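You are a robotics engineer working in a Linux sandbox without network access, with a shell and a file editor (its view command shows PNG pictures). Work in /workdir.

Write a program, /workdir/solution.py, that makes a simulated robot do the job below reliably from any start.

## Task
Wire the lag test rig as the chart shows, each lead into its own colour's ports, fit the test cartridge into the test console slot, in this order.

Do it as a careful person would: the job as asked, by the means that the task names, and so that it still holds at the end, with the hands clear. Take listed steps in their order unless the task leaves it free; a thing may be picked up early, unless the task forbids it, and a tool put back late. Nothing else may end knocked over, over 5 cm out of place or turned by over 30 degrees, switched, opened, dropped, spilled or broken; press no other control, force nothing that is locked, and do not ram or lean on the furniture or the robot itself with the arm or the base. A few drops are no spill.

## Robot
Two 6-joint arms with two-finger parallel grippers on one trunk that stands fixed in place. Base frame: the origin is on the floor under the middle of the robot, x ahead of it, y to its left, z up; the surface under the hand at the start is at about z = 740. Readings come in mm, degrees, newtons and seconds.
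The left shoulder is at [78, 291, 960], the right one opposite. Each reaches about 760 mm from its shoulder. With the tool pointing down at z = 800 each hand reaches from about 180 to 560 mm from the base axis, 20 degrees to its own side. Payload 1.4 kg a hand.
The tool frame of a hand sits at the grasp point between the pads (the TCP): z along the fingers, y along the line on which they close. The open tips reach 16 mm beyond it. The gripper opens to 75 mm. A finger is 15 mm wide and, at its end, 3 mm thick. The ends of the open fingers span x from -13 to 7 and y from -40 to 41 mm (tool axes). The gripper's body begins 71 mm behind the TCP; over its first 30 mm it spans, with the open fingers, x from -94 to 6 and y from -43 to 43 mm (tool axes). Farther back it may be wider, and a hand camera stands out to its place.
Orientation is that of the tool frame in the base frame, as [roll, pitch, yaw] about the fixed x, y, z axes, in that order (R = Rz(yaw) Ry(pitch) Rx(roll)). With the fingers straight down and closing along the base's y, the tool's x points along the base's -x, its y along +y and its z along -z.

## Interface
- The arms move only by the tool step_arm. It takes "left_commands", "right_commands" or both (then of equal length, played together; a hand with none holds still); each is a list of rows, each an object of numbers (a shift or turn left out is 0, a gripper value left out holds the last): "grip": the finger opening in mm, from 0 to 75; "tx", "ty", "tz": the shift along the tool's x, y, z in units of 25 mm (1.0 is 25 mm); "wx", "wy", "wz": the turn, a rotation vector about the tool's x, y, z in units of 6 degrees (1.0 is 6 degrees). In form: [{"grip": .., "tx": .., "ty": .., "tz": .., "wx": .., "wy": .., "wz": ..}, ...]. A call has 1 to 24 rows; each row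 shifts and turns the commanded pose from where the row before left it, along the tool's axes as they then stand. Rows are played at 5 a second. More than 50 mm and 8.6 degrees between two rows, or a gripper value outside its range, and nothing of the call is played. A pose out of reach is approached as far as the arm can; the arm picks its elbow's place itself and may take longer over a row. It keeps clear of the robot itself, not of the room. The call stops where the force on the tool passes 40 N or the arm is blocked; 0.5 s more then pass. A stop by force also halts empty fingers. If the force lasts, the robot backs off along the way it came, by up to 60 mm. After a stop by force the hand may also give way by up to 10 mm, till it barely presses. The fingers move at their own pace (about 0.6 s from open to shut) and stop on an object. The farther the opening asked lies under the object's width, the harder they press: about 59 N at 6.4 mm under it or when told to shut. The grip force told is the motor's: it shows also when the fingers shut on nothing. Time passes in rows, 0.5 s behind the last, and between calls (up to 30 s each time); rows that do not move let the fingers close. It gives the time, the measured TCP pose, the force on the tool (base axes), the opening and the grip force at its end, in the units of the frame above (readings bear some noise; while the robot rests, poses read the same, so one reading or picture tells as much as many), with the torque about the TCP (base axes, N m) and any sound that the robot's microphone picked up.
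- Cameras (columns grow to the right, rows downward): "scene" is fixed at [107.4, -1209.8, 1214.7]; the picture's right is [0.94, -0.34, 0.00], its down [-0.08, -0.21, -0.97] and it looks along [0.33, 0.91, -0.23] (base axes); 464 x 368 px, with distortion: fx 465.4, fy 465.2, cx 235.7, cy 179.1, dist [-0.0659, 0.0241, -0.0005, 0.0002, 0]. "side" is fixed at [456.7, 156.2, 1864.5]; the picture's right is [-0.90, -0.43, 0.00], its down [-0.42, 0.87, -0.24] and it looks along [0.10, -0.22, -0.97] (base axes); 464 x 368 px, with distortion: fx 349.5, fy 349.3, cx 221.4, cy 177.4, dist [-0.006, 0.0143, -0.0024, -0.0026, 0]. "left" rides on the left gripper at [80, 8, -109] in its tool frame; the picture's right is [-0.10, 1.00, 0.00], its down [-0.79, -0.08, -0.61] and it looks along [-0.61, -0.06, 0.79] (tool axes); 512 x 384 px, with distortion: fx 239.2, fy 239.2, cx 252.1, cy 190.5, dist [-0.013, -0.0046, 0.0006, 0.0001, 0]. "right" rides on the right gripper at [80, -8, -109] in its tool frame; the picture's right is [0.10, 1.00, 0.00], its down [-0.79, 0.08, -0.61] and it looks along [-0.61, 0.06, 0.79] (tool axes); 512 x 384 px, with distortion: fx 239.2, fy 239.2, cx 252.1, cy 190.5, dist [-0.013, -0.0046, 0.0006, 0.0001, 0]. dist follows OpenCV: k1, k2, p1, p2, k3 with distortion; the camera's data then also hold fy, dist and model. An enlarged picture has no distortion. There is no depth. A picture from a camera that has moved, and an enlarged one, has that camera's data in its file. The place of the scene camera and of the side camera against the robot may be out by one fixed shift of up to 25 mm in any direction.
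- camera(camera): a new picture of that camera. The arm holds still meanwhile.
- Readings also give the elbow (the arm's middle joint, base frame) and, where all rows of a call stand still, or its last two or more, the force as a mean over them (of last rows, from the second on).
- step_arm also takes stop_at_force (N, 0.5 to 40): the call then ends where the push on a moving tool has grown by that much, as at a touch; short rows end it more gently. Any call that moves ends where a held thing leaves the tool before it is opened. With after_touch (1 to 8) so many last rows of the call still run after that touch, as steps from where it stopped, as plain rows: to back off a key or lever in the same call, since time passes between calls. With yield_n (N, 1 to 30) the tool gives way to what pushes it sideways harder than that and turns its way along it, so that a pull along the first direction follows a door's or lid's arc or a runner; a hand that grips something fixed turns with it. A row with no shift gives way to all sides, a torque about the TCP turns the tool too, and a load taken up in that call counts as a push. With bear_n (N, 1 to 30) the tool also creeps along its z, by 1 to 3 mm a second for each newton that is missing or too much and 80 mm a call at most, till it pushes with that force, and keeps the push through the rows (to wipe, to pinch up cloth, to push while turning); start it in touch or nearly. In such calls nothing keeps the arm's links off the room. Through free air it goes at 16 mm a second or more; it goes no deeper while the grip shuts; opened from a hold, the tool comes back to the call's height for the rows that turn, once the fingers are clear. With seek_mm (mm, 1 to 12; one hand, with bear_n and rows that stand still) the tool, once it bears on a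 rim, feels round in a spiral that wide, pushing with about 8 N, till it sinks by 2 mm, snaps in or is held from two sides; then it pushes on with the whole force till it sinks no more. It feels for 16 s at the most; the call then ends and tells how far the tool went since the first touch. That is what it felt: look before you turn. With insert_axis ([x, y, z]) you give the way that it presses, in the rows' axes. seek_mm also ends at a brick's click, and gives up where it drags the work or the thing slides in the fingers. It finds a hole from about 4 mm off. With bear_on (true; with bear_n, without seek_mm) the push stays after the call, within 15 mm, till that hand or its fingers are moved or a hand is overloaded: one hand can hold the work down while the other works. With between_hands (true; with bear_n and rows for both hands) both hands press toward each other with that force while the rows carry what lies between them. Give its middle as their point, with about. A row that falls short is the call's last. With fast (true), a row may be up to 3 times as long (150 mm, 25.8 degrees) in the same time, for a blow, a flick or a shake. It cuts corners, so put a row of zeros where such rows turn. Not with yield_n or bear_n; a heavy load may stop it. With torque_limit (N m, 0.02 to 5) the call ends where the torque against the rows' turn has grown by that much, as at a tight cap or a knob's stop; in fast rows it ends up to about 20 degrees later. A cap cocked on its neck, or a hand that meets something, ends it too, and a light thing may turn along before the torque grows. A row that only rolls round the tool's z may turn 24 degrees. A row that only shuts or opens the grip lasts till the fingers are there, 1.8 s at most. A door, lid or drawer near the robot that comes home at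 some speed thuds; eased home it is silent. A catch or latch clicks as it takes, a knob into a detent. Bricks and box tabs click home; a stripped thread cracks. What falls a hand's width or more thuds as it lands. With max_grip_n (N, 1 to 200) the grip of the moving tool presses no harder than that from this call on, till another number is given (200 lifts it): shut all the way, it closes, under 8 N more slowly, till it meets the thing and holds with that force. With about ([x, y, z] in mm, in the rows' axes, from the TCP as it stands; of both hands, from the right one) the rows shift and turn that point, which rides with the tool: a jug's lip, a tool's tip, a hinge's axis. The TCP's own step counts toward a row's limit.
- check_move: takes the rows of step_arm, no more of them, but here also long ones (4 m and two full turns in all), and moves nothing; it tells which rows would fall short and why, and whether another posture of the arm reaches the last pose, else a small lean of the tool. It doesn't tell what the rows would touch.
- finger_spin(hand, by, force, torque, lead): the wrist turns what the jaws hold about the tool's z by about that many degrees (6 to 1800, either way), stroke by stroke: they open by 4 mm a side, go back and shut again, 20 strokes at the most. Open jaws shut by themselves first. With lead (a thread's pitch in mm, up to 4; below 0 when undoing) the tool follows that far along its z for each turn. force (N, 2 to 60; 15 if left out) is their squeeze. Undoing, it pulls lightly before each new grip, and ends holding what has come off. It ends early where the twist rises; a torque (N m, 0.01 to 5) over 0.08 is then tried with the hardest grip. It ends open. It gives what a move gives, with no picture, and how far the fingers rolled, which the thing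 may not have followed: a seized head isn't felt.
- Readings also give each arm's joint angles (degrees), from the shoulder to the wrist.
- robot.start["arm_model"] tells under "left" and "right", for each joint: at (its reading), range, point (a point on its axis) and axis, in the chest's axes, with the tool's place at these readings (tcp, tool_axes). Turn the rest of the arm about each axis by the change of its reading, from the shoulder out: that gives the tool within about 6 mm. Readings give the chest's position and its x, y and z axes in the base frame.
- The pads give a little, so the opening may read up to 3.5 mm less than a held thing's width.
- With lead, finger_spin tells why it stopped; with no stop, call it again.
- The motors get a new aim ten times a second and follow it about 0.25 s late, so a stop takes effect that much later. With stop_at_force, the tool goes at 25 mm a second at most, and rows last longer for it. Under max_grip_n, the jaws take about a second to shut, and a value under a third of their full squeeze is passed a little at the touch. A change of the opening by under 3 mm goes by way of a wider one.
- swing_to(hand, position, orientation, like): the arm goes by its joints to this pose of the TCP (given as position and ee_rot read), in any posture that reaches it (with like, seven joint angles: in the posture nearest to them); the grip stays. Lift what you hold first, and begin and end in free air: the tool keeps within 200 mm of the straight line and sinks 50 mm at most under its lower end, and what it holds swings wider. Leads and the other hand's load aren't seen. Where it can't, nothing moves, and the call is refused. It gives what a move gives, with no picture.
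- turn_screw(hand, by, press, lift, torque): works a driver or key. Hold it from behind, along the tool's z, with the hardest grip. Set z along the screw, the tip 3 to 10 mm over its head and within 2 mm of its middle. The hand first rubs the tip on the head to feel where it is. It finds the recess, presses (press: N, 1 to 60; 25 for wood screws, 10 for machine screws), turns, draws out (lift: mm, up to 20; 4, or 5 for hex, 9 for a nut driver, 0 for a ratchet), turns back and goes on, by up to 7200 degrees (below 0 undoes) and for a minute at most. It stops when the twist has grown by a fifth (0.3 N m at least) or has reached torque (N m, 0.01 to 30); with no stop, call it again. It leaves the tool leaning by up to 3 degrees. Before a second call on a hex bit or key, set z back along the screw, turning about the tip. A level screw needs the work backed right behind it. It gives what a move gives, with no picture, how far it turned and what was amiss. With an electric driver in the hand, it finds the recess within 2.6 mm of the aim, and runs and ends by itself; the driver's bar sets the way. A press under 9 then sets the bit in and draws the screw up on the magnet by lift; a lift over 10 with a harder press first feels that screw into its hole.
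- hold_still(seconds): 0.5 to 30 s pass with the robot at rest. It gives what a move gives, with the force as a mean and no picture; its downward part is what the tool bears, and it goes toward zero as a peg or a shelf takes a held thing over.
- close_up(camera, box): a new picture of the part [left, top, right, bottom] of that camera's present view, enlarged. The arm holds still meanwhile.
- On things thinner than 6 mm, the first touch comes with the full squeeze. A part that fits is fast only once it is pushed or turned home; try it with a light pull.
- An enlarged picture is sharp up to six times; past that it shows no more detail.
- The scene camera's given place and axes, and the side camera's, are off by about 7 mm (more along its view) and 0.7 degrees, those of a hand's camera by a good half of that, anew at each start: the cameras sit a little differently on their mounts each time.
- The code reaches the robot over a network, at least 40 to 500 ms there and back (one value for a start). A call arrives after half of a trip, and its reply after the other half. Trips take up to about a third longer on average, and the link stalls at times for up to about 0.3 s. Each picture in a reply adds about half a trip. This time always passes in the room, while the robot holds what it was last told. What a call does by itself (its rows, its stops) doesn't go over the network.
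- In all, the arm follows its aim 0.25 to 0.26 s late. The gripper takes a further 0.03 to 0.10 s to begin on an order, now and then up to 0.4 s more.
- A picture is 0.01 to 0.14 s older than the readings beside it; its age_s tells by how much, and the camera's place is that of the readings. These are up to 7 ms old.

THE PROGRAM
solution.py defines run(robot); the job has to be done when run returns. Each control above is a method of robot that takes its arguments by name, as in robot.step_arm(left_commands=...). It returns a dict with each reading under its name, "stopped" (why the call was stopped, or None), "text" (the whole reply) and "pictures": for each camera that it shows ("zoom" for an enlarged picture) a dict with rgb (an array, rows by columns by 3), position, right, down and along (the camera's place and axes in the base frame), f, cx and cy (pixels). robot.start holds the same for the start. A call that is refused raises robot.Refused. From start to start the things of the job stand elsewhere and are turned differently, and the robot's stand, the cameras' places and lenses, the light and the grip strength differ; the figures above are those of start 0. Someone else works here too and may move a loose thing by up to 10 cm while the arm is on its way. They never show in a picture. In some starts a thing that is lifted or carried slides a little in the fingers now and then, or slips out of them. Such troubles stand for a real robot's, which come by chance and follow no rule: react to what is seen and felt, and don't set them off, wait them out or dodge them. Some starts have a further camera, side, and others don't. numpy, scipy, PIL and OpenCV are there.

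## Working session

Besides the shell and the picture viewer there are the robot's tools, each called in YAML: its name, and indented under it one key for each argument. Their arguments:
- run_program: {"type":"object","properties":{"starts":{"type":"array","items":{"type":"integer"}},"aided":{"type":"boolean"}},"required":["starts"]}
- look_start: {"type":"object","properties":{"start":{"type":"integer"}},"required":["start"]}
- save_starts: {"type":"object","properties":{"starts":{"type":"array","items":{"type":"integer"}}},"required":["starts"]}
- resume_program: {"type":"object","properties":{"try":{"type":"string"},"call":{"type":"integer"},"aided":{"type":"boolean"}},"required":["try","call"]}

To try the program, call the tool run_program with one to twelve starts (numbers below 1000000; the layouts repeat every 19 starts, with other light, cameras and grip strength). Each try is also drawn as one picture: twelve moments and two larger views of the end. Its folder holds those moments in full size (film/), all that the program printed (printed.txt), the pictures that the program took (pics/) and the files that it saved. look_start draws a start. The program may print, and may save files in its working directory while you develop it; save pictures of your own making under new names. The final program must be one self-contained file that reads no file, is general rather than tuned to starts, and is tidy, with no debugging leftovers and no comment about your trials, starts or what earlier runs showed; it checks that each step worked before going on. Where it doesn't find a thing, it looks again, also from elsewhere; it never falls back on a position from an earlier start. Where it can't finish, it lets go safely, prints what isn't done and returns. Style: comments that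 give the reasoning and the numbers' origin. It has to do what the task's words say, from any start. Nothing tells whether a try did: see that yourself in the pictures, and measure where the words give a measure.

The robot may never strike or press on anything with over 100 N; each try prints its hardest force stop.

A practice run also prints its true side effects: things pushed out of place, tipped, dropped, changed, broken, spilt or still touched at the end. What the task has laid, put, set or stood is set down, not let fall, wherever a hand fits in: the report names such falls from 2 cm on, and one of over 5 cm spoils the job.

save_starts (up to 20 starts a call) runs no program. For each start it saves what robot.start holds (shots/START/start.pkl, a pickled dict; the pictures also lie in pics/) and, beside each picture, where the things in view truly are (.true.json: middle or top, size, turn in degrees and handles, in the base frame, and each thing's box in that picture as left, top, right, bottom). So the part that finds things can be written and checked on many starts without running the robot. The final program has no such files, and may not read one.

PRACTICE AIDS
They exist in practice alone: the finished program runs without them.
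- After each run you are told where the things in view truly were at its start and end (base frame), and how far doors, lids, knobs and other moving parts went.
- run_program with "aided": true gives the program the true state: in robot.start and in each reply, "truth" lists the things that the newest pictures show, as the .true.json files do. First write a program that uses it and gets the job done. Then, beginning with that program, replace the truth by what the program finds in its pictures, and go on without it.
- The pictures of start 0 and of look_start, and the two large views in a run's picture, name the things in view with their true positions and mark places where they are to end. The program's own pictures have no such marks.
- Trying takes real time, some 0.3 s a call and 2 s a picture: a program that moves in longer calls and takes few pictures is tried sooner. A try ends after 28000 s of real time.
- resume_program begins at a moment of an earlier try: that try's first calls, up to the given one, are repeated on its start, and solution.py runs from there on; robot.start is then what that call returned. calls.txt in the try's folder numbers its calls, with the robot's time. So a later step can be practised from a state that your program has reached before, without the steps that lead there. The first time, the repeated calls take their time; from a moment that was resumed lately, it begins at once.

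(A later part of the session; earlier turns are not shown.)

```bash
cd /workdir && cat src/f_plug.py src/g_cartridge.py
```

```text
# ---------------------------------------------------------------------------------------- plugs
# A plug as (distance behind the pin's tip, radius): pin, gold collar, body, strain relief.
PIN, COLLAR, BODY, RELIEF = range(4)
PIN_LENGTH, PLUG_RADIUS = 14.0, 5.8
PLUG = [[(0, 0.3), (0.55, 1.05), (1.8, 1.63), (14, 1.63)],
        [(14, 4.1), (17.7, 4.1)],
        [(17.7, 5.1), (18.8, 5.8), (37.4, 5.8), (41.5, 4.57)],
        [(41.5, 4.0), (51.4, 2.76)]]
CIRCLE = np.array([[0, np.cos(a), np.sin(a)] for a in np.radians(np.arange(0, 360, 10))])
PLUG_PIECES = [np.vstack([radius * CIRCLE - back * X for back, radius in part]) for part in PLUG]
# The fingers' front edges slope by 41 degrees. Raised by this pitch, and holding the body this far
# behind the pin's tip, they pass a casing's upper edge by 4 mm when the plug is home.
PITCH, HOLD_AT = 28.0, 31.0
FINGERTIP = np.array([5.2, 0, 14.7])
LEVEL_IN_HAND = hand_axes(PITCH).T              # a level plug's axes in the tool frame


def pads(pitch):
    """The middle of the pads' line on a plug's body, when the fingertips touch the bench."""
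    return FINGERTIP + hand_axes(pitch).T @ [3.5, 0, PLUG_RADIUS]


PADS = pads(PITCH)


def plug_axes(yaw, rise=0.0):
    return rot(yaw * Z) @ rot(-rise * Y)


def plug_pieces(tip, axes):
    return [tip + piece @ axes.T for piece in PLUG_PIECES]


def plug_outline(picture, tip, axes):
    return outline(picture, plug_pieces(tip, axes), 3.0)


def lying(_, values):
    """Tip and axes of a plug from: the place where it is to be held (3), heading, rise."""
    axes = plug_axes(*values[3:])
    return values[:3] + HOLD_AT * axes[:, 0], axes


def in_hand(values):
    """Tip and axes, in the tool frame, of a plug that lies that far off the intended hold."""
    tip, axes = lying(None, values)
    return PADS + LEVEL_IN_HAND @ tip, LEVEL_IN_HAND @ axes


def held(picture, values):
    tip, axes = in_hand(values)
    return picture.from_tool(tip), picture.tool @ axes


def patch(backs, sides):
    """Level points that far behind a plug's tip and to its sides, from where it is to be held."""
    return np.array([(HOLD_AT - back, side, 0) for back in backs for side in sides], float)


def find_plugs(picture, maps, colour, region):
    """Rough poses (as for lying) of plugs of that colour among a level grid of points, best first.

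    A plug is a thick piece of its colour with bare flanks, the cable behind and gold ahead.
    """
    own, gold = maps[colour], maps["yellow"]
    thick = cv2.GaussianBlur(picture.sample(picture.project(region), own), (0, 0), 2)
    thick -= cv2.GaussianBlur(thick, (0, 0), 9)
    spots = region[thick > max(0.25, np.sort(thick, None)[-600])]
    if not len(spots):
        return []
    yaws = np.arange(-180, 180, 7.5)
    turns = np.array([rot(yaw * Z) for yaw in yaws])

    def mean(image, backs, sides):
        points = spots[:, None, None] + patch(backs, sides) @ turns.transpose(0, 2, 1)
        values = picture.sample(picture.project(points.reshape(len(spots), -1, 3)), image)
        return values.reshape(points.shape[:3]).mean(2)

    flanks = [mean(own, (20, 28, 36, 44), [side]) for side in (-9, 9)]
    score = (0.7 * mean(own, (20, 25, 30, 35, 38), (-4.5, -3, 3, 4.5)) + 0.3 * mean(own, (43, 48, 54, 60), [0])
             - 0.3 * np.maximum(*flanks) - 0.7 * np.minimum(*flanks)
             - 0.3 * mean(own, (2, 7, 11), (-3, 0, 3)) + 0.1 * mean(gold, (14, 16), (-2, 0, 2)))
    found = []
    while score.max() > 0.55 and len(found) < 4:
        spot, turn = np.unravel_index(score.argmax(), score.shape)
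        found.append((score.max(), np.r_[spots[spot], yaws[turn], 0]))
        offset = (spots - spots[spot]) @ turns[turn]
        score[(abs(offset[:, 0]) < 22) & (abs(offset[:, 1]) < 8)] = 0
    return found


# ------------------------------------------------------------------------ the cartridge and slot
# The cartridge's frame: origin in the middle of its foot, x along it, z up. Both faces bear a
# label with a row of colour bars, whose hues are listed from left to right.
LENGTH, THICKNESS, HEIGHT = 85.5, 16.0, 66.5
BALL = unit(np.array([v for v in itertools.product((-1.0, 0, 1), repeat=3) if any(v)]))
HALF = np.array([LENGTH, THICKNESS, HEIGHT]) / 2
CASE = (box_corners(1.5 - HALF, HALF - 1.5)[:, None] + 1.5 * BALL).reshape(-1, 3) + HALF * Z
LABEL = [box_corners((-35.4, -8, 30.5), (35.4, -8.01, 60.9)), box_corners((-23.1, -8, 44.8), (32, -8.01, 58.1))]
BAR_HUES = (54, 180, 125, 305, 0, 232)
BARS = np.array([(-18.5 + 9.18 * k, -8, 51.5) for k in range(6)])
# The slot, in the rig's frame: a collar of four walls, the long ones cut lower but for their ends.
# It leaves the cartridge half a millimetre on each side.
SLOT_AT, SLOT_FLOOR, SLOT_RIM = np.array([54.0, -18, 53]), 3.0, 16.1
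COLLAR_WALLS = [box_corners(*corners) * [end, side, 1] for end in (-1, 1) for side in (-1, 1)
                for corners in ([(0, 8.3, 0), (43.6, 12.3, 13.1)], [(35.2, 8.3, 0), (43.6, 12.3, SLOT_RIM)],
                                [(43.6, 0, 0), (47.6, 8.3, SLOT_RIM)])]


def standing(_, values):
    """Origin and axes from position (3) and heading."""
    return values[:3], rot(values[3] * Z)


def cartridge_outline(picture, origin, axes):
    """The case's outline (part 0), and that of the label if it is turned to the camera (part 1)."""
    side = unit(picture.eye - origin) @ axes[:, 1]
    pieces = [CASE] + [piece * [-np.sign(side), -np.sign(side), 1] for piece in LABEL if abs(side) > 0.2]
    points, normals, _ = zip(*(outline(picture, [origin + piece @ axes.T]) for piece in pieces))
    parts = np.arange(sum(map(len, points))) >= len(points[0])
    return np.vstack(points), np.vstack(normals), parts


def slot_outline(picture, origin, axes):
    return outline(picture, [origin + wall @ axes.T for wall in COLLAR_WALLS])


def find_label(picture, rgb, bench):
    """Position and heading of a cartridge standing on the bench, told by its bars; or None."""
    bars = [ramp(hue_strength(rgb, hue), 0.2, 0.35) * picture.clear(2) for hue in BAR_HUES]
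    region = grid(picture.eye * [1, 1, 0] + (bench + BARS[0, 2]) * Z, X, np.arange(-400.0, 400, 1.5),
                  Y, np.arange(-400.0, 400, 1.5))
    magenta = picture.sample(picture.project(region), bars[3])          # nothing else has this hue
    spots = region[magenta > max(0.4, np.sort(magenta, None)[-2000] - 1e-3)][:9000]
    if not len(spots):
        return None
    yaws = np.arange(-180.0, 180, 3)
    turns = np.array([rot(yaw * Z) for yaw in yaws])
    score = sum(picture.sample(picture.project(spots[:, None] + turns @ (at + shift - BARS[3])), bar)
                for at, bar in zip(BARS, bars) for shift in box_corners((-3, 0, -4), (3, 0, 4))[[0, 1, 4, 5]]) / 24
    spot, turn = np.unravel_index(score.argmax(), score.shape)
    log("  label", score.max(), lvl=2)  # DEV
    return np.r_[spots[spot] - turns[turn] @ BARS[3], yaws[turn]] if score.max() > 0.55 else None
```

```bash
cd /workdir && cat src/h_scene.py src/m_job.py
```

```text
# ------------------------------------------------------------------ the leads in three dimensions
class Scene:
    """The leads about a point, from pictures of one hand's camera taken from different places.

    The leads are stiff: wired ones hang in the air, and so may a loose plug. One picture will do
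    only while everything still lies on the bench.
    """

    def __init__(self, rig, centre, pictures):
        self.rig, self.centre, self.pictures, self.maps = rig, centre, pictures, []
        for picture in pictures:
            maps, clear = colour_maps(rig.balanced(picture), picture.focal[0] / 250), picture.clear(2)
            # The casings are dark, pale or orange, and bear coloured rings: they would pass for leads.
            clear *= 1 - picture.cover([rig.world(box_corners((-2, -690, 0), (120, 50, 70)))], 0)
            self.maps.append({colour: maps[colour] * clear for colour in COLOURS})
            self.maps[-1]["empty"] = clear * (1 - np.max([maps[colour] for colour in COLOURS], 0))

    def shows(self, name, points):
        """One map's values at a two-dimensional array of points, for each picture."""
        return np.array([picture.sample(picture.project(points), maps[name])
                         for picture, maps in zip(self.pictures, self.maps)])

    def views(self, colour):
        """The pictures, each with a mask of what is not hidden by the fingers or another lead."""
        return [(picture, picture.clear(1) * (np.max([maps[c] for c in HUES if c != colour], 0) < 0.9))
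                for picture, maps in zip(self.pictures, self.maps)]

    def loose_plugs(self, colour):
        """The plugs of that colour that are in no port, surest first."""
        region = self.rig.world(grid(self.rig.local(self.centre) * Y + PLUG_RADIUS * Z,
                                     X, np.arange(-340, 5, 1.5), Y, np.arange(-230, 230, 1.5)))
        heights, found = np.arange(0, 50, 1.5), []
        spread = [4, 4, 4, 8, 12] if len(self.pictures) > 1 else [4, 4, 1.5, 6, 3]
        for picture, maps in zip(self.pictures, self.maps):
            for score, plug in find_plugs(picture, maps, colour, region):
                # Slide it up the line of sight till the other pictures show it too.
                ray = (picture.eye - plug[:3]) / (picture.eye - plug[:3])[2]
                body = plug[:3] + patch(range(20, 41, 4), (-4, 0, 4)) @ rot(plug[3] * Z).T
                agreed = self.shows(colour, body + heights[:, None, None] * ray).mean((0, 2))
                plug[:3] += heights[(agreed - heights / 300).argmax()] * ray
                if self.in_a_port(plug) or any(norm(plug[:3] - other[:3]) < 9 for _, other in found):
                    continue
                fit = Fit(self.views(colour), lying, plug_outline, plug, spread, 3)
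                log("  plug", colour, self.rig.local(fit.values[:3]), fit.values[3:], score, fit.share(), agreed.max(), lvl=2)  # DEV
                # Plugs score 1.6 and more; bends of a cable, shadows and the cartridge 1.3 at most.
                if score + fit.share() > 1.4 and not self.in_a_port(fit.values):
                    found.append((score + fit.share(), fit.values))
        return [plug for _, plug in sorted(found, key=lambda item: -item[0])]

    def in_a_port(self, plug):
        return any(norm((plug[:3] - self.rig.port(index) + 20 * X) / [16, 6, 8]) < 1 for index in range(len(PORTS)))

    def depth_in(self, index):
        """How deep a plug's pin is in that port; None if no plug of its colour shows there."""
        def place(_, values):
            return self.rig.port(index) + self.rig.axes @ values, self.rig.axes

        def edges(picture, tip, axes):
            points, normals, parts = plug_outline(picture, tip, axes)
            return points[parts >= BODY], normals[parts >= BODY], parts[parts >= BODY]

        colour = PORTS[index][0]
        fit = max((Fit(self.views(colour), place, edges, [depth, 0, 0], [4, 1, 0.5], 2.5)
                   for depth in (PIN_LENGTH, 10, 6)), key=Fit.share)
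        tail = self.rig.port(index) + grid(fit.values, -X, np.arange(39.0, 51), Y, np.array([-1.5, 1.5]))
        log("  port", index, fit.values, fit.share(), self.shows(colour, tail).mean((1, 2)), self.shows("empty", tail).mean((1, 2)), lvl=2)  # DEV
        there = self.shows(colour, tail).mean() > 0.25 and self.shows("empty", tail).mean((1, 2)).max() < 0.6
        return fit.values[0] if there and fit.share() > 0.4 else None

    def cables(self):
        """Points on the middle lines of all leads, and each one's colour.

        A point belongs to a lead if all three pictures show its colour there, or two do and it is
        hidden in the third. Of the points above one another that pass, the best match is taken.
        """
        x, y, _ = self.rig.local(self.centre)
        plan = grid(y * Y, X, np.arange(x - 130, min(x + 130, -5), 2), Y, np.arange(-160.0, 160, 2))
        points = self.rig.world(plan.reshape(-1, 1, 3) + np.arange(2.5, 66, 2)[:, None] * Z)
        pixels, found = [picture.project(points) for picture in self.pictures], []
        for colour in COLOURS:
            match = 0
            for picture, maps, at in zip(self.pictures, self.maps, pixels):
                own = sum(share * cv2.GaussianBlur(maps[colour], (0, 0), blur * picture.scale(self.centre))
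                          for share, blur in ((0.85, 1.0), (0.3, 4.0)))
                match = match + np.maximum(picture.sample(at, own), 0.45 * (1 - picture.sample(at, maps["empty"])))
            found.append(points[(match > 2.25) & (match == ndimage.maximum_filter1d(match, 11))])
        return np.vstack(found), np.repeat(COLOURS, list(map(len, found)))


def trace(plug, cable):
    """A lead's middle line, by the millimetre from the plug's tip back, given points of its cable."""
    tip, axes = lying(None, plug)
    line, way = list(tip - np.arange(52)[:, None] * axes[:, 0]), -axes[:, 0]
    while len(line) < 120:
        end = line[-1] + 4 * way
        near = cable[norm((cable - end) * [1, 1, 0.6]) < 4.5]
        step = unit((near.mean(0) + end) / 2 - line[-1]) if len(near) else way
        line += list(line[-1] + np.arange(1, 5)[:, None] * step)
        way = unit(way + step)
    return np.array(line)


# ------------------------------------------------------------------ getting about at the bench
class Workplace:
    """Both arms, what is known of the things on the bench, and safe ways to move and look."""

    def __init__(self, robot):
        self.robot = robot
        self.left, self.right = Arm(robot, "left"), Arm(robot, "right")
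        self.rig = Rig([self.left, self.right])
        self.plugged = {}                       # by port: how deep a plug's pin is in it
        self.cartridge = None                   # position and heading, where it last stood
        self.working = self.left                # the one arm that is not parked
        for arm in self.rig.arms:
            self.rig.learn_bench_colour(Picture(robot.start["pictures"][arm.side], arm))

    def look(self, arm):
        return Picture(self.robot.camera(camera=arm.side)["pictures"][arm.side], arm)

    def preview(self, arm):
        """The geometry of the picture that the hand's camera would give now."""
        p, r = arm.forward(arm.q)[:2]
        right, down, along = (r @ arm.mount_axes).T
        return Picture(dict(self.robot.start["pictures"][arm.side], position=p + r @ arm.mount,
                            right=right, down=down, along=along), arm)

    def zoom(self, arm, point, times):
        view = self.preview(arm)
        half = view.size / times / 2
        middle = np.clip(view.project(point), half, view.size - half)
        box = [int(round(v)) for v in np.r_[middle - half, middle + half]]
        return Picture(self.robot.close_up(camera=arm.side, box=box)["pictures"]["zoom"], arm)

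    def park(self, arm):
        """Up, then straight ahead of its own shoulder: clear of the other arm and of the shelves."""
        p, r = arm.pose()
        arm.move((np.array([min(p[0], 440), p[1], max(p[2], 900)]), r),
                 (np.array([280, arm.points[0][1] - 15 * arm.sign, 980]), hand_axes(5)), step=45)

    def use(self, arm):
        if self.working is not arm:
            self.park(self.working)
            self.working = arm

    def travel(self, arm, pose, grip=None):
        """To the pose by way of a height at which the fingertips pass over cartridge and casings."""
        self.use(arm)
        over = [(np.r_[p[:2], max(p[2], self.rig.bench + 105)], r) for p, r in (arm.pose(), pose)]
        low = pose[0][2] < self.rig.bench + 105
        arm.move(*over, grip=grip, step=40, rest=1 if low else 3)
        if low:
            arm.move(pose, step=16, rest=3)

    def let_go(self, arm):
        arm.grip(arm.gap + 10)
        arm.shift([-6, 0, 30], [-16, 0, 70], step=20, rest=1)

    def attempt(self, step, *arguments):
        """Do a step. If it fails, say so, set down what is held unless it sticks in a port, and draw back."""
        try:
            return step(*arguments)
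        except Failed as trouble:
            print(f"{step.__name__}{list(arguments)}: {trouble}")
            log("FAILED", arguments, trouble)  # DEV
        arm = self.working
        arm.ease_to(arm.at_rest)
        at = self.rig.local(arm.where(PADS))
        if 0.8 < arm.gap < 12.5 and at[0] < 4 - HOLD_AT:
            back = -max(0, at[0] + 80) * X
            arm.shift(back, back + (PLUG_RADIUS + 2 - at[2]) * Z, step=10)
        if at[2] < 90:
            self.let_go(arm)
        if not arm.in_step:
            arm.get_in_step()

    def plugged_line(self, index):
        return self.rig.port(index) - np.arange(4.0, 54 - self.plugged[index], 1.5)[:, None] * self.rig.axes[:, 0]

    def home_pose(self, index, hold, depth=PIN_LENGTH):
        tip, axes = in_hand(hold)
        return putting(tip, self.rig.port(index) + depth * self.rig.axes[:, 0], self.rig.axes @ axes.T)

    def serves(self, arm, index, hold=np.zeros(5)):
        """Whether the arm reaches the port with 25 mm to spare, which it needs for pressing."""
        return arm.reaches(*self.home_pose(index, hold, PIN_LENGTH + 25))

    def room(self, p, r, gap):
        """The hand's distance, in that pose, from the rig, the wired plugs and the cartridge."""
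        rig = self.rig
        along = rig.local(p)[1] + np.arange(-140.0, 140, 2)
        screen = grid(58 * X, Y, np.arange(-560.0, -320, 20), Z, np.arange(70.0, 241, 10))
        things = [(rig.world(grid(0 * X, Y, along[(along > -680) & (along < 46)], Z, np.array([2, 28, 54.0]))), 0),
                  (rig.world(screen), 0)]
        things += [(self.plugged_line(index), 5) for index in self.plugged]
        if self.cartridge is not None:
            origin, axes = standing(None, self.cartridge)
            things.append((grid(origin, axes[:, 0], np.linspace(-37, 37, 12), Z, np.linspace(8, 58, 8)), 12))
        points = [points.reshape(-1, 3) for points, _ in things]
        radii = np.repeat([radius for _, radius in things], list(map(len, points)))
        return (hand_clearance((np.vstack(points) - p) @ r, gap) - radii).min()

    def face(self, arm, point, distance, yaw=0.0, tilt=18, aside=0.0):
        """Bring the camera that far from a point, as steeply over it as the reach allows.

        The point is kept 17 degrees off the fingers' line, in the part of the view they leave free.
        """
        for tilt in range(tilt, 65, 4):
            axes = hand_axes(tilt - 17, yaw)
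            pose = putting(arm.mount + distance * rot(-17 * Y) @ Z, point + aside * Y, axes)
            if arm.reaches(*pose) and self.room(*pose, 44) > 10:
                self.travel(arm, pose)
                return tilt
        raise Failed(f"the {arm.side} camera cannot get over {np.round(point)}")

    def look_around(self, point):
        """A scene from three places: steeply, then more aslant from either side."""
        arm = self.nearer(point)
        tilt = self.face(arm, point - 20 * X, 270)
        pictures = [self.zoom(arm, point, 1.8)]
        left = np.clip(20 - self.rig.local(point)[1], 0, 100)       # the shelves stand past the console
        for aside in (left, left - 200)[::-arm.sign]:
            self.face(arm, point - 20 * X, 270, tilt=min(tilt + 14, 46), aside=aside)
            pictures.append(self.zoom(arm, point, 1.8))
        return Scene(self.rig, point, pictures)

    def nearer(self, point):
        """The arm on that side; about the middle, the one that is at work anyway."""
        return self.left if point[1] + 30 * self.working.sign > 0 else self.right

    def middle(self, arm):
        """The middle, along the rig, of the seven ports on that arm's side."""
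        return -320 + 177 * arm.sign

    def survey(self, arm):
        """Calibrate the arm by looking at the rings in various postures."""
        rig = self.rig
        self.use(arm)
        for x, y, z in [(380, 170, 880), (400, 70, 870), (350, 220, 890), (440, 140, 880)]:
            arm.move((np.array([x, 20 + arm.sign * y, z], float), hand_axes(32)), grip=4, step=45, rest=3)
            picture = self.look(arm)
            seen = rig.sight(picture, search=True)
            log("first", arm.side, seen, rig.pose)  # DEV
            if len(seen) >= 5:
                break
        else:
            raise Failed(f"the {arm.side} camera does not find the rig's ports")
        # Before the fronts, outward from the middle, above the bench, pitch, heading outward.
        for x, y, z, pitch, yaw in [(120, -100, 130, 20, 25), (90, -160, 100, 30, -10),
                                    (190, -40, 200, 15, 0), (90, 60, 120, 22, 10),
                                    (110, 110, 130, 32, -30), (170, 50, 120, 25, -55)]:
            arm.move((rig.world([-x, self.middle(arm) + arm.sign * y, z]),
                      hand_axes(pitch, arm.sign * yaw)), step=45, rest=3)
            seen = rig.sight(self.look(arm), search=True)
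            log("survey", arm.side, seen, rig.pose)  # DEV
        self.see_fingers(arm)

    def see_fingers(self, arm):
        """Fix the camera's place on the hand by the fingertips, seen against the bench."""
        def place(picture, values):
            return picture.from_tool(values[:3]), picture.tool @ rot(values[3] * Z)

        def edges(picture, origin, axes):
            pieces = [origin + piece @ axes.T for piece in finger_pieces(picture.gap, FINGER[:2])]
            points, normals, parts = outline(picture, pieces, 3.0)
            near_tip = (points - origin) @ axes[:, 2] > -9
            return points[near_tip], normals[near_tip], parts[near_tip]

        for y in (0, -60, 60):
            arm.move((self.rig.world([-190, self.middle(arm) + y, 150]), hand_axes(5)), grip=44, step=45, rest=4)
            picture = self.zoom(arm, self.preview(arm).from_tool(5 * Z), 5)
            view = [(picture, np.ones(picture.rgb.shape[:2], np.float32))]
            fit = max((Fit(view, place, edges, [x, y, 0, 0], [3, 3, 3, 1], 2)
                       for x in (-3, 0, 3) for y in (-2, 0, 2)), key=Fit.share)
            log("fingers", fit.values, fit.share())  # DEV
            if fit.share() > 0.7:
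                origin, axes = place(picture, fit.values)
                corners = box_corners((5, -22, -10), (5, 22, 14))[:4]
                self.rig.add(picture, corners, picture.project(origin + corners @ axes.T), 1.0, True)
                log("errors", arm.errors, self.rig.pose)  # DEV
                return
        raise Failed(f"the {arm.side} camera does not make out the fingers")

    def spot_cartridge(self, picture):
        """Note where the cartridge stands, if the picture shows its label."""
        rough = find_label(picture, self.rig.balanced(picture), self.rig.bench)
        if rough is None:
            return False
        fit = Fit([(picture, picture.clear(2))], standing, cartridge_outline, rough, [4, 4, 0.5, 6], 4)
        log("cartridge", self.rig.local(fit.values[:3]), fit.values[3], fit.share(0), fit.share(1))  # DEV
        if fit.share() > 0.5:
            self.cartridge = fit.values
        return fit.share() > 0.5

    def find_cartridge(self):
        """It belongs before the console; failing that, look from other sides and farther round."""
        for x, y, yaw in [(-150, 20, 70), (-150, 20, 0), (-150, 0, -50), (-260, 0, 45), (-150, -120, -60)]:
            point = self.rig.world([x, y, 45])
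            self.face(self.left, point, 270, yaw, 30)
            if self.spot_cartridge(self.zoom(self.left, point, 1.7)):
                return True
        return False
```

```bash
cd /workdir && cat src/n_grasp.py
```

```text
# ------------------------------------------------------------------------------ planning a grasp
CABLE_RADIUS = 2.5
# back: how far behind the pin's tip; point (tool frame) goes on target; entry: where the shut
# fingers go down first, to part the raised cables; direct: the plug can be put in from this hold.
Grasp = collections.namedtuple("Grasp", "cost arm back point target axes opening entry direct")


def worst(values):
    """The third largest value, so that a stray point or two don't count."""
    return np.sort(np.r_[0, 0, 0, values])[-3]


class LeadEnd:
    """One plug with the first stretch of its cable, and everything else that lies around it."""

    def __init__(self, place, scene, colour, plug):
        self.place, self.rig, self.colour, self.plug = place, place.rig, colour, plug
        points, colours = scene.cables
        self.line = trace(plug, points[colours == colour])
        distance, back = cKDTree(self.line * [1, 1, 0.5]).query(points * [1, 1, 0.5])
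        own = (distance < np.where(back < 52, 7.5, 4)) & ((colours == colour) | (back < 19) & (distance < 4.5))
        self.others, self.colours = points[~own], colours[~own]
        for index in place.plugged:
            if norm(self.rig.port(index) - self.line[7]) > 12:
                self.others = np.vstack([self.others, place.plugged_line(index)])
                self.colours = np.r_[self.colours, [PORTS[index][0]] * len(place.plugged_line(index))]

    def top(self, points, within):
        """The height of the highest other cable near these points, or the bench's."""
        return self.rig.bench + worst(self.others[plan_distance(self.others, points) < within, 2] - self.rig.bench)

    def crowding(self, target, yaw, pitch, top, opening):
        """What other cables cost a grasp of something whose top is that far over target, and its entry.

        Low ones must lie outside the open fingers. Raised ones can be pushed aside, the less easily
        the nearer they are to their ports.
        """
        ahead, aside, up = ((self.others - target) @ rot(yaw * Z)).T
        height, (rear, front) = up + PLUG_RADIUS, np.tan(np.radians([pitch, 41 - pitch]))
        swept = (height > 0.5) & (ahead > -8 - rear * height) & (ahead < 11 + front * height) & (abs(aside) < 45)
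        outside = opening / 2 + 3 + 0.15 * height + CABLE_RADIUS
        cost, high = 3 * worst(ramp(outside - abs(aside), -2, 3)[swept & (up < top + 3.5)]), swept & (up >= top + 3.5)
        if not worst((outside + 3 - abs(aside))[high]):
            return cost, None
        entries, aside = np.arange(-26, 27, 2.0)[:, None], aside[high]
        pushed = np.maximum(outside[high] - np.sign(aside - entries) * aside, 0)
        stiffness = 1 + 4 * ramp(self.rig.local(self.others[high])[:, 0], -70, -35)
        costs = [3 * worst(ramp(abs(aside - entry), 10, 4.5)) + worst(push * stiffness) / 50 + abs(entry[0]) / 200
                 for entry, push in zip(entries, pushed)]
        entry = entries[np.argmin(costs)] * level(yaw + 90) + (top + 1.5 + PLUG_RADIUS) * Z
        return cost + min(costs), target + entry

    def winding(self, back, index):
        """The cost of carrying the plug over a wired cable that it passes under close behind the fingers."""
        distance, along = cKDTree(self.line[:, :2]).query(self.others[:, :2])
        over = (distance < 3) & (along > back) & (self.others[:, 2] > self.line[along, 2] + 2)
        costs = []
        for point, colour, at in zip(self.others[over], self.colours[over], along[over]):
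            ports = [self.rig.port(i) for i in ports_of(colour) if i in self.place.plugged]
            if ports:
                across = np.cross(Z, min(ports, key=lambda port: norm(port - point)) - point)
                sides = (np.array([self.line[back], self.rig.port(index)]) - point) @ unit(across)
                costs.append(ramp(-sides[0] * np.sign(sides[1]), -2, 4) * ramp(at - back, 110, 30))
        return 1.5 * worst(costs)

    def grasps(self, index, backs, postures):
        """The grasps at those places behind the tip, for either arm, with what they cost so far."""
        able = {arm: self.place.serves(arm, index) for arm in self.rig.arms}
        for back in backs:
            spot, yaw = self.line[back], heading(self.line[back - 6] - self.line[back + 6])
            radius = np.interp(back - 7, [37.4, 41.5, 51.4], [PLUG_RADIUS, 4.3, CABLE_RADIUS])
            base = self.winding(back, index) + 0.012 * abs(back - HOLD_AT)
            for (left, right), (pitch, turn, extra) in itertools.product([(4, 4), (1.7, 4), (4, 1.7), (2, 2)], postures):
                target = np.r_[spot[:2], max(spot[2], self.rig.bench + PLUG_RADIUS)] + (left - right) / 2 * level(yaw + 90)
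                opening, fits = 2 * radius + left + right, not extra and 29 <= back <= 40
                pitch += fits * np.clip(self.plug[4] - np.clip(self.plug[4], -2, 2), -25, 12)
                cost, entry = self.crowding(target, yaw + turn, pitch, spot[2] + radius - target[2], opening)
                cost += base + extra + 0.06 * (8 - left - right)
                for arm in self.rig.arms:
                    direct, far = fits and able[arm], arm is not self.place.nearer(self.rig.port(index))
                    yield Grasp(cost + 0.9 * (not direct) + 0.1 * far, arm, back, pads(pitch), target,
                                hand_axes(pitch, yaw + turn), opening, entry, direct)

    def best_grasp(self, index, backs=(31, 34, 29, 37, 40, 24, 46, 60, 70, 80, 90, 100),
                   postures=((PITCH, 0, 0), (10, 0, 0.1), (40, 0, 0.2), (PITCH, 180, 0.3), (5, 180, 0.3))):
        """The cheapest grasp that is in reach and leaves the hand room; None if there is none."""
        best, reached = None, {}
        for grasp in sorted(self.grasps(index, backs, postures), key=lambda grasp: grasp.cost):
            if best and best.cost <= grasp.cost:
                break
            p, r = putting(grasp.point, grasp.target, grasp.axes)
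            key = (grasp.arm, grasp.back, r.tobytes())
            if key not in reached:
                reached[key] = grasp.arm.reaches(p + 6 * X - 3 * Z, r) and self.place.room(p, r, 10) > 3
            room = self.place.room(p, r, grasp.opening) if reached[key] else 0
            if room > 3:
                grasp = grasp._replace(cost=grasp.cost + 0.6 * ramp(room, 10, 3))
                best = grasp if not best or grasp.cost < best.cost else best
        return best

    def way_out(self, grasp):
        """The level shift that draws the part ahead of the fingers out from under other leads."""
        front, start = self.line[:grasp.back - 8:3], grasp.target if grasp.entry is None else grasp.entry
        above = self.others[self.others[:, 2] > front[:, 2].mean() + 2]
        shifts = grid(0 * X, -X, np.arange(0.0, 90, 6), Y, np.arange(-54.0, 55, 6)).reshape(-1, 3)
        shifts = shifts @ rot(heading(self.line[0] - self.line[grasp.back + 10]) * Z).T
        paths = start + (grasp.target + shifts - start)[:, None] * np.linspace(0, 1, 16)[:, None]
        covered = ramp(plan_distance(front + shifts[:, None], above), 10, 5).max(1)
        hit = ramp(plan_distance(paths, self.others[self.others[:, 2] > grasp.target[2] - 2]), 8, 3).max(1)
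        near_fronts = ramp(self.rig.local(front[0] + shifts)[:, 0], -14, -4) + (shifts[:, 0] > 1)
        return shifts[(norm(shifts) / 60 + 2.5 * covered + 1.5 * hit + 3 * near_fronts).argmin()]

    def free_spot(self, index, grasp):
        """Where to lay the plug so that it can be taken directly, and the hand's pose for that."""
        rig, plug, spots = self.rig, self.plug, []
        other_ports = np.array([-at for other, (_, at) in enumerate(PORTS) if other != index])
        wired_end = [-PORTS[other][1] for other in ports_of(self.colour) if other in self.place.plugged]
        for x, y, share in itertools.product(range(-150, -75, 10), range(-126, 127, 7), (0, 0.5, 1)):
            y += rig.local(plug[:3])[1]
            spot = np.r_[rig.world([x, y, PLUG_RADIUS]), share * wrap(plug[3])]
            cost = (norm(spot[:3] - plug[:3]) + norm(spot[:3] - rig.port(index)) + 2 * abs(spot[3])) / 250
            cost += ramp(abs(other_ports - y).min(), 30, 10) * ramp(x, -120, -70) + 9 * (y > 10)
            # Close beside its wired end, the stiff cable pushes a plug forward again.
            spots.append((cost + sum(ramp(abs(y - end), 150, 50) for end in wired_end), spot))
        bodies = np.array([spot[:3] + patch(range(0, 61, 6), [0]) @ rot(spot[3] * Z).T for _, spot in spots])
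        crowded = 2.5 * ramp(plan_distance(bodies, self.others).min(1), 24, 6)
        helpers, options = [arm for arm in rig.arms if self.place.serves(arm, index)], []
        for cost, spot in sorted(((cost + more, spot) for (cost, spot), more in zip(spots, crowded)), key=lambda s: s[0]):
            if options and cost >= min(option[0] for option in options):
                break
            turn = rot((spot[3] - plug[3]) * Z)
            pose = putting(grasp.point, spot[:3] + turn @ (grasp.target - plug[:3]) * [1, 1, 0], turn @ grasp.axes)
            later = putting(PADS, spot[:3] + 15 * X, hand_axes(PITCH, spot[3]))
            if grasp.arm.reaches(*pose) and self.place.room(*pose, 22) > 8:
                options.append((cost + 3 * (not any(arm.reaches(*later) for arm in helpers)), spot, pose))
        if not options:
            raise Failed(f"there is no room to lay the {self.colour} plug")
        return min(options, key=lambda option: option[0])[1:]
```

```bash
cd /workdir && cat src/p_wire.py src/z_run.py dev/hooks.py build.py
```

```text
# --------------------------------------------------------------------------------------- wiring
WIGGLE, NOD = np.array([0, 0, 0, 0, 2.5, 0]), np.array([0, 0.8, 0, 0, 0, 0])     # about friction's size
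LIGHT_TOUCH = np.array([0, 0, 0, -2.2, 0, 0])   # the wrist's pitch alone then presses with 1 N
MOST_LEAD = 138.0           # a command 150 mm from the hand stops the arm as blocked
HOME = 11.5                 # a pin is 14 mm deep when home, and 9.5 at most before the port's catch


class Wiring:
    def __init__(self, place):
        self.place, self.rig = place, place.rig
        self.loose = {colour: [] for colour in COLOURS}     # where the loose plugs were last seen
        self.covers = collections.Counter()                 # (upper, lower): a loose lead on another
        self.made_way = set()                               # ports before which room has been made

    # ---- finding
    def open_ports(self, colour):
        return [index for index in ports_of(colour) if index not in self.place.plugged]

    def take_stock(self, arm):
        """Note the plugs in that arm's half of the bench, and the leads that lie on or by them."""
        for y in (110, -90):
            point = self.rig.world([-125, self.place.middle(arm) + arm.sign * y, 0])
            self.place.face(arm, point, 320)
            scene = Scene(self.rig, point, [self.place.zoom(arm, point, 2)])
            for colour in COLOURS:
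                for plug in scene.loose_plugs(colour)[:2]:
                    if len(self.loose[colour]) < 2 and all(norm(plug[:2] - known[:2]) > 12 for known in self.loose[colour]):
                        self.loose[colour].append(plug)
                        near = plug[:3] + patch(range(0, 42, 2), range(-14, 15)) @ rot(plug[3] * Z).T
                        for other in set(COLOURS) - {colour}:
                            self.covers[other, colour] += 10 * scene.shows(other, near[None]).mean()

    def pairs(self, colour):
        """The lead's loose plugs, each with its port: the left one goes left, so as not to twist it."""
        plugs, ports = self.loose[colour], self.open_ports(colour)
        if len(plugs) == 2:
            left = rot(90 * Z) @ (level(plugs[0][3]) + level(plugs[1][3]) + 0.5 * X)
            return list(zip(sorted(plugs, key=lambda plug: -plug[:3] @ left), ports))
        return [(plug, min(ports, key=lambda index: norm(self.rig.port(index) - plug[:3]))) for plug in plugs if ports]

    def order(self):
        """The order of leads in which the wired ones are least in the way of the rest."""
        def hinders(first, later):
            # A wired lead is a U, 185 mm deep, whose bend stays near where it lay.
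            ends = np.array([-PORTS[index][1] for index in ports_of(first)])
            bends = [self.rig.local(plug[:3] - 160 * level(plug[3]))[1] for plug in self.loose[first]]
            bend = np.clip(np.mean(bends + [ends.mean()]), ends[1] - 20, ends[0] + 20)
            xs, cost = np.linspace(-185, 0, 60), self.covers[later, first]
            for end, (plug, index) in itertools.product(ends, self.pairs(later)):
                ys = end + (bend - end) * ramp(xs, -40, -185) ** 1.6
                at, tail = (self.rig.local(plug[:3] - back * level(plug[3])) for back in (0, 90))
                cost += (1 + ramp(at[0], -110, -50)) / (1 + (np.hypot(xs - at[0], ys - at[1]).min() / 20) ** 3)
                # Worst is a plug that has to be carried over a cable that its own passes under.
                sides = np.array([point[1] - np.interp(point[0], xs, ys) for point in (at, tail)])
                sides *= np.sign(-PORTS[index][1] - end)
                cost += 3 * ramp(sides[0], 10, -10) * ramp(sides[1], -20, 10) * ramp(at[0], -190, -160)
            return cost

        cost = {pair: hinders(*pair) for pair in itertools.permutations(COLOURS, 2)}
        return min(itertools.permutations(COLOURS),
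                   key=lambda order: sum(map(cost.get, itertools.combinations(order, 2))))

    def locate(self, colour):
        """Look for the lead's loose plugs: where they were, at its ports, then ever farther off."""
        before_ports = self.rig.world([-100, -np.mean([PORTS[i][1] for i in ports_of(colour)]), PLUG_RADIUS])
        known, count = self.loose[colour], len(self.open_ports(colour))
        points = [np.r_[np.mean(known, 0)[:2], before_ports[2]]] if known else []
        for point in points + [before_ports + [x, y, 0] for x, y in [(20, 0), (-110, 0), (-30, -150), (-30, 150)]]:
            for _ in range(2):
                point = self.rig.world(np.minimum(self.rig.local(point), [-60, 10, PLUG_RADIUS]))
                scene = self.place.look_around(point)
                plugs = scene.loose_plugs(colour)[:count]
                if not plugs or norm(np.mean(plugs, 0)[:2] - point[:2]) < 70:
                    break
                point = np.mean(plugs, 0)[:3]
            if plugs:
                # A plug that is hidden just now is taken to lie where it did.
                known = sorted(known, key=lambda old: -norm(old[:3] - plugs[0][:3]))
                self.loose[colour] = (plugs + known * (len(known) == 2))[:count]
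                return [LeadEnd(self.place, scene, colour, plug) for plug in plugs]
        raise Failed(f"no loose {colour} plug is to be seen")

    def choose(self, colour):
        """Which plug goes next, into which port, and by which grasp."""
        ends, choices = self.locate(colour), []
        pairs = self.pairs(colour)
        for end, (k, (plug, index)) in itertools.product(ends, enumerate(pairs)):
            grasp = end.best_grasp(index) if plug is end.plug else None
            if grasp:
                # The other plug stays put only if this one goes away from it; else it is pushed to the fronts.
                apart = (1 - 2 * k) * (self.rig.port(index) - pairs[k - 1][0][:3])[1]
                choices.append((grasp.cost + 1.5 * ramp(apart, 150, -20), end, index, grasp))
        if not choices:
            raise Failed(f"neither hand gets at the {colour} plug")
        return min(choices, key=lambda choice: choice[0])[1:]

    # ---- picking up and laying down
    def lower(self, grasp, target):
        """Line the fingers up over the target, then go straight down."""
        arm, point = grasp.arm, grasp.point
        weights = np.diag([0.5, 1, 0.15]) @ rot((90 - heading(grasp.axes[:, 1])) * Z)
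        arm.settle(point, np.r_[target[:2], arm.where(point)[2]], grasp.axes, 1.0, weights, 4)
        arm.shift((target - arm.where(point)) * Z, step=6, rest=3)
        log("down", weights @ (arm.where(point) - target) / [0.5, 1, 0.15])  # DEV

    def pick(self, end, grasp):
        arm, point, axes, plug = grasp.arm, grasp.point, grasp.axes, end.plug
        log("PLUG", end.colour, arm.side, self.rig.local(plug[:3]), plug[3:], "cost", grasp.cost, grasp.direct, grasp.back, grasp.opening, None if grasp.entry is None else (grasp.entry - grasp.target) @ axes[:, 1])  # DEV
        height = max(grasp.target[2] + 20, end.top(grasp.target[None], 45) + 15)
        self.place.travel(arm, putting(point, np.r_[grasp.target[:2], height], axes), grip=grasp.opening)
        # A last look from close by: is it still there, and how far to the side?
        picture = self.place.zoom(arm, plug[:3], 4)
        fit = Fit([(picture, picture.clear(1))], lying, plug_outline, plug, [3, 3, 2, 5, 4], 4)
        shift = (fit.values[:3] - plug[:3]) @ rot(plug[3] * Z)
        log("hover", shift, fit.values[3] - plug[3], fit.share(), len(fit.parts))  # DEV
        if len(fit.parts) > 60 and (fit.share() < 0.35 or norm(shift) > 8):
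            raise Failed(f"the {end.colour} plug no longer shows where it lay")
        aside = shift[1] * level(plug[3] + 90) * (fit.share() > 0.5)
        if grasp.entry is not None:
            arm.move(putting(point, np.r_[grasp.entry[:2], height] + aside, axes), grip=1, step=8)
            self.lower(grasp, grasp.entry + aside)
            arm.move(putting(point, np.r_[grasp.target[:2], grasp.entry[2]] + aside, axes), step=5, rest=1)
            arm.grip(grasp.opening)
            self.place.zoom(arm, grasp.target, 3)  # DEV
        self.lower(grasp, grasp.target + aside - Z)
        arm.grip(0)
        log("closed", arm.gap)  # DEV
        if arm.gap < 0.8:
            raise Failed(f"the fingers shut beside the {end.colour} plug")

    def lift(self, end, grasp, goal):
        """Draw the plug out from under other leads, and raise it over all that lies on its way."""
        way_out = end.way_out(grasp)
        top = end.top(np.linspace(grasp.target, goal, 12), 45)
        rise = np.clip(top + 22, self.rig.bench + 36, self.rig.bench + 80) - grasp.target[2]
        log("lift", way_out, rise)  # DEV
        grasp.arm.shift(4 * Z, way_out + 5 * Z, way_out + max(rise, 8) * Z, step=12)

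    def lay_anew(self, end, index, grasp):
        """Put the lifted plug on a free spot, from where it can be taken directly."""
        spot, (p, r) = end.free_spot(index, grasp)
        log("lay anew", self.rig.local(spot[:3]), spot[3])  # DEV
        grasp.arm.move((np.r_[p[:2], grasp.arm.pose()[0][2]], r), (p + Z, r), step=14)
        end.plug[:4] = spot
        self.place.let_go(grasp.arm)

    def make_way(self, colour):
        """Lay back the other leads' plugs that lie right before this lead's ports."""
        for index, other in itertools.product(self.open_ports(colour), COLOURS):
            def in_the_way(plug):
                return norm((plug[:2] - self.rig.port(index)[:2]) / [85, 26]) < 1

            if other != colour and (index, other) not in self.made_way and any(map(in_the_way, self.loose[other])):
                self.made_way.add((index, other))
                log("MAKE WAY", index, other)  # DEV
                for end in [end for end in self.locate(other) if in_the_way(end.plug)][:1]:
                    goal = next(port for plug, port in self.pairs(other) if plug is end.plug)
                    grasp = end.best_grasp(goal)
                    if grasp:
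                        self.pick(end, grasp)
                        self.lift(end, grasp, grasp.target - 60 * X)
                        self.lay_anew(end, goal, grasp)

    # ---- the plug in the fingers
    def pin_picture(self, arm, hold):
        tip, axes = in_hand(hold)
        picture = self.place.zoom(arm, arm.where(tip - 8 * axes[:, 0]), 5)
        picture.gap = 2 * PLUG_RADIUS           # the pads give, so the opening reads too small
        return picture

    def measure_hold(self, picture, hold, reach=3.0):
        """How the plug lies in the fingers; if it isn't as expected, it may have slid or turned."""
        view = [(picture, picture.clear(0.4))]
        fit = Fit(view, held, plug_outline, hold, [4, 0.7, 3, 2, 8], reach)
        if fit.share() < 0.72:
            fit = max([fit] + [Fit(view, held, plug_outline, [hold[0] + x, 0, z, 0, rise], [4, 0.7, 3, 2, 8], 3)
                               for x in (-6, 0, 6) for z in (-3, 2) for rise in (-12, 0, 12)], key=Fit.share)
        log("hold", fit.values, fit.share(), fit.share(PIN))  # DEV
        return fit.values if fit.share() > 0.55 else None

    def snagged(self, picture, colour, hold):
        """Whether another lead shows across the held plug's body; it would be dragged and kinked."""
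        body = picture.cover(plug_pieces(*held(picture, hold))[BODY:], 0) * picture.clear(0.5) > 0
        rgb = cv2.GaussianBlur(self.rig.balanced(picture), (0, 0), 3)
        if colour in HUES:
            share = (hue_strength(rgb, HUES[colour])[body] < 0.12).mean()
        else:
            share = (np.max([hue_strength(rgb, hue)[body] for hue in HUES.values()], 0) > 0.35).mean()
        log("snag", share)  # DEV
        return share > 0.15

    # ---- plugging in
    def depth(self, arm, index, tip):
        return (arm.where(tip) - self.rig.port(index)) @ self.rig.axes[:, 0]

    def aim(self, arm, index, hold):
        """From one picture: the hold, the tip's place from the hole's middle, and, supposing that
        the pin's round end rests on the front, how far off the hole it does."""
        picture, inward = self.pin_picture(arm, hold), self.rig.axes[:, 0]
        seen = self.measure_hold(picture, hold, 1.5)
        if seen is None:
            raise Failed("the plug does not show between the fingers")
        # Against the port's rings the pin's end is uncertain, so only a real slide is taken over.
        hold = seen if norm(in_hand(seen)[0] - in_hand(hold)[0]) > 1.2 else hold
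        tip, axes = held(picture, hold)
        hole = self.rig.fit_ring(picture, index, picture.clear(0.3, plug_pieces(tip, axes)), 3.5)
        log("  noring" if hole is None else "  ring ok", lvl=2)  # DEV
        hole = self.rig.port(index) if hole is None else hole
        ray = tip - 1.6 * axes[:, 0] - picture.eye
        resting = picture.eye + ray * ((hole - picture.eye) @ inward - 1.6) / (ray @ inward)
        return hold, tip - hole, resting + 1.6 * inward - hole

    def touch(self, arm, index, hold):
        """Line the pin up and swing it onto the hole by the wrist's pitch alone; returns the hold.

        With all other joints stuck in their friction, this swing is exact and meets the front softly.
        It raises the plug's nose by 3 degrees, so the plug starts that much nose down.
        """
        tip, inward = in_hand(hold)[0], self.rig.axes[:, 0]
        axes = rot(3 * self.rig.axes[:, 1]) @ self.place.home_pose(index, hold)[1]
        lever = -arm.jacobian(arm.q, tip)[:3, 3]
        swing = unit(lever)
        start = -0.1 * inward - 7 * swing - 0.3 * Z
        arm.move(putting(tip, self.rig.port(index) + start, axes), step=7, rest=3)
        hold, offset, _ = self.aim(arm, index, hold)
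        tip = in_hand(hold)[0]
        hole = arm.where(tip) - offset
        arm.settle(tip, hole + start, arm.pose()[1], 0.8, np.eye(3) - 0.85 * np.outer(swing, swing), 6)
        angle = ((hole - arm.where(tip)) @ swing + 1) / norm(lever)
        step = LIGHT_TOUCH - angle * np.eye(6)[3]
        arm.play([arm.at_rest + share * step for share in (0.5, 0.75, 1)], rest=1)
        return hold

    def push_home(self, arm, index, tip):
        """Press harder and harder, shaking the joints out of their friction, till the port snaps."""
        arm.heard = ""
        for force in (8, 11, 13, 15, 17, 19, 21, 23):
            command = arm.pressing(tip, force * self.rig.axes[:, 0], 3, 1)
            excess = max(1, norm(arm.forward(command)[0] - arm.forward(arm.q)[0]) / MOST_LEAD)
            command = arm.q + (command - arm.q) / excess
            arm.ease_to(command, [command + NOD, command - np.roll(NOD, 1), command])
            log("push", force, (arm.where(tip) - self.rig.port(index)) @ self.rig.axes, arm.heard)  # DEV
            if "snap" in arm.heard or self.depth(arm, index, tip) < 2.5 or excess > 1.15:
                break
        depth = PIN_LENGTH if "snap" in arm.heard else min(self.depth(arm, index, tip), HOME - 1)
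        if depth > 5:
            self.place.plugged[index] = depth
            arm.ease_to(arm.at_rest)
            self.place.let_go(arm)

    def plug_in(self, arm, index, hold):
        before, axes = self.place.home_pose(index, hold, -18)
        arm.move((np.r_[before[:2], max(before[2], arm.pose()[0][2])], axes), step=20, rest=1)
        for _ in range(2):
            hold = self.touch(arm, index, hold)
            for _ in range(4):
                # The hole's chamfer takes the pin from 2 mm off; a sideways wiggle widens that.
                tip = in_hand(hold)[0]
                command = arm.pressing(tip, 4.5 * self.rig.axes[:, 0])
                arm.ease_to(command, [command + side * WIGGLE + nod * NOD for side in (1, -1) for nod in (0, 1)]
                            + [command])
                log("feel", (arm.where(tip) - self.rig.port(index)) @ self.rig.axes)  # DEV
                if self.depth(arm, index, tip) > 1:
                    self.push_home(arm, index, tip)
                if index in self.place.plugged:
                    return
                arm.ease_to(arm.at_rest + LIGHT_TOUCH)
                hold, offset, miss = self.aim(arm, index, hold)
                log("MISS", offset @ self.rig.axes, miss @ self.rig.axes)  # DEV
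                if norm(miss) > 6:
                    break
                # Slide the pin along the front, by elbow and wrist, till it drops into the hole.
                step = np.zeros(6)
                step[2:5] = np.linalg.lstsq(arm.jacobian(arm.q, in_hand(hold)[0])[:3, 2:5], -miss, rcond=0.05)[0]
                step *= abs(step) > [9, 9, 0.2, 0, 0.1, 9]
                command = arm.at_rest + LIGHT_TOUCH + np.sign(step) * [0, 0, 1.1, 0, 1.4, 0]
                arm.play([command + step / 2, command + step], rest=1)
            arm.ease_to(arm.at_rest - LIGHT_TOUCH)
            arm.move(self.place.home_pose(index, hold, -20), step=10)
        raise Failed("the pin does not find its hole")

    def next_plug(self, colour):
        """Take one loose plug of that lead and plug it in, or lay it where that can be done."""
        end, index, grasp = self.choose(colour)
        log("PORT", index)  # DEV
        arm, hold = grasp.arm, np.array([grasp.back - HOLD_AT, 0, 0, 0, 0])
        self.pick(end, grasp)
        self.lift(end, grasp, self.rig.port(index) - 40 * X)
        picture = self.pin_picture(arm, hold)
        hold = self.measure_hold(picture, hold) if grasp.direct else None
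        if hold is not None and self.snagged(picture, colour, hold):
            raise Failed("another lead has come up with the plug")
        if hold is None or not self.place.serves(arm, index, hold) or self.place.room(*self.place.home_pose(index, hold), 12) < 0.5:
            return self.lay_anew(end, index, grasp)
        self.plug_in(arm, index, hold)
        self.loose[colour] = [other for other in self.loose[colour] if other is not end.plug]

    def check(self, indices):
        """See which of these ports hold their plug, and push home any plug that sticks halfway."""
        scene = self.place.look_around(np.mean([self.rig.port(index) for index in indices], 0) - 45 * X)
        for index in indices:
            depth = scene.depth_in(index)
            log("CHECK", index, depth)  # DEV
            known = self.place.plugged.pop(index, PIN_LENGTH)
            if depth is not None:
                self.place.plugged[index] = min(depth, known) if depth < PIN_LENGTH - 0.7 else depth
        for index in indices:
            depth = self.place.plugged.get(index, HOME)
            if depth < HOME:
                # With the hand lying flatter the soft wrist has a shorter lever, and presses harder.
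                tip = self.rig.port(index) + depth * self.rig.axes[:, 0]
                end = LeadEnd(self.place, scene, PORTS[index][0], np.r_[tip - HOLD_AT * self.rig.axes[:, 0], self.rig.pose[3], 0])
                grasp = end.best_grasp(index, (31, 34), [(44, 0, 0)])
                if grasp:
                    self.pick(end, grasp)
                    p, r = grasp.arm.pose()
                    self.push_home(grasp.arm, index, (tip - p) @ r)

    def missing(self):
        return [index for index in range(len(PORTS)) if self.place.plugged.get(index, 0) < HOME]

    def wire_all(self):
        order = self.order()
        log("ORDER", order, [len(v) for v in self.loose.values()])  # DEV
        for _ in range(3):
            for colour in order:
                for _ in range(7):
                    if self.open_ports(colour):
                        ckpt(self, colour)  # DEV
                        self.place.attempt(self.make_way, colour)
                        self.place.attempt(self.next_plug, colour)
            for group in (range(10, 14), range(7, 10), range(4, 7), range(4)):
                ckpt(self, None)  # DEV
                self.place.attempt(self.check, group)
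            if not self.missing():
                return


def run(robot):
    place = Workplace(robot)
    wiring = Wiring(place)
    for arm in (place.right, place.left):
        place.survey(arm)
        wiring.take_stock(arm)
    place.find_cartridge()
    wiring.wire_all()
    place.park(place.working)
    print("missing", wiring.missing())
import pickle as _pickle, time as _time, traceback as _tb
np.set_printoptions(precision=2,suppress=True,linewidth=220)
cv2.setNumThreads(1)
LOG={'f':None,'lvl':1,'n':0,'dbg':None}
def log(*a,lvl=1):
    a=[round(float(x),2) if isinstance(x,(float,np.floating)) else x for x in a]
    if LOG['f']: print(f"[{LOG['n']}]",*a,file=LOG['f'],flush=True)
    elif lvl<=LOG['lvl']: print(f"[{LOG['n']}]",*a)
def dbg(name,*a):
    if LOG['dbg']: LOG['dbg'](name,*a)
class _Rec:
    def __init__(s,robot):
        s.r=robot; s.start=robot.start; s.Refused=robot.Refused; s.f=open('log.pkl','wb'); s.last=robot.start
        _pickle.dump(('start',{},robot.start,None),s.f); LOG['f']=open('log.txt','w')
    def __getattr__(s,n):
        def f(**k):
            r=getattr(s.r,n)(**k); s.last=r; LOG['n']+=1
            _pickle.dump((n,k,r,None),s.f); s.f.flush()
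            for key in r:
                if 'sound' in key.lower() or 'heard' in key.lower(): log('SOUND',key,r[key])
            return r
        return f
if 'run' in globals():
    _run=run
    def run(robot):
        t=_time.time()
        try: _run(_Rec(robot))
        finally: log('END real',_time.time()-t,'cpu',_time.process_time())

class _P(_pickle.Pickler):
    def persistent_id(s,o):
        if isinstance(o,type) and globals().get(o.__name__) is o and o.__module__==Failed.__module__: return o.__name__
        if isinstance(o,_Rec): return 'robot'
        if isinstance(o,np.ndarray) and o.size>150000: return 'big'
def ckpt(*state):
    if LOG['f']:
        with open(f"ck_{LOG['n']}.pkl",'wb') as f: _P(f).dump(state)
        log('CKPT')
def restore(robot,path):
    class U(_pickle.Unpickler):
        def persistent_load(s,k): return robot if k=='robot' else None if k=='big' else globals()[k]
    d=path.rsplit('/',1)[0]
    if robot is not None: robot.start=_pickle.load(open(d+'/log.pkl','rb'))[2] if 'arm_model' not in robot.start or 'left' not in robot.start.get('pictures',{}) else robot.start
    return U(open(path,'rb')).load()
import glob,sys,re
final='--final' in sys.argv
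extra=[a for a in sys.argv[1:] if a.endswith('.py')]
src=''.join(open(f).read() for f in sorted(glob.glob('/workdir/src/*.py')))
if final:
    src=''.join(l for l in src.splitlines(True) if not l.rstrip().endswith('# DEV')).rstrip()+'\n'
else:
    src+='\n'+open('/workdir/dev/hooks.py').read()
    for f in extra: src+='\n'+open(f).read()
    open('/workdir/dev/sol.py','w').write(src)
open('/workdir/solution.py','w').write(src)
```

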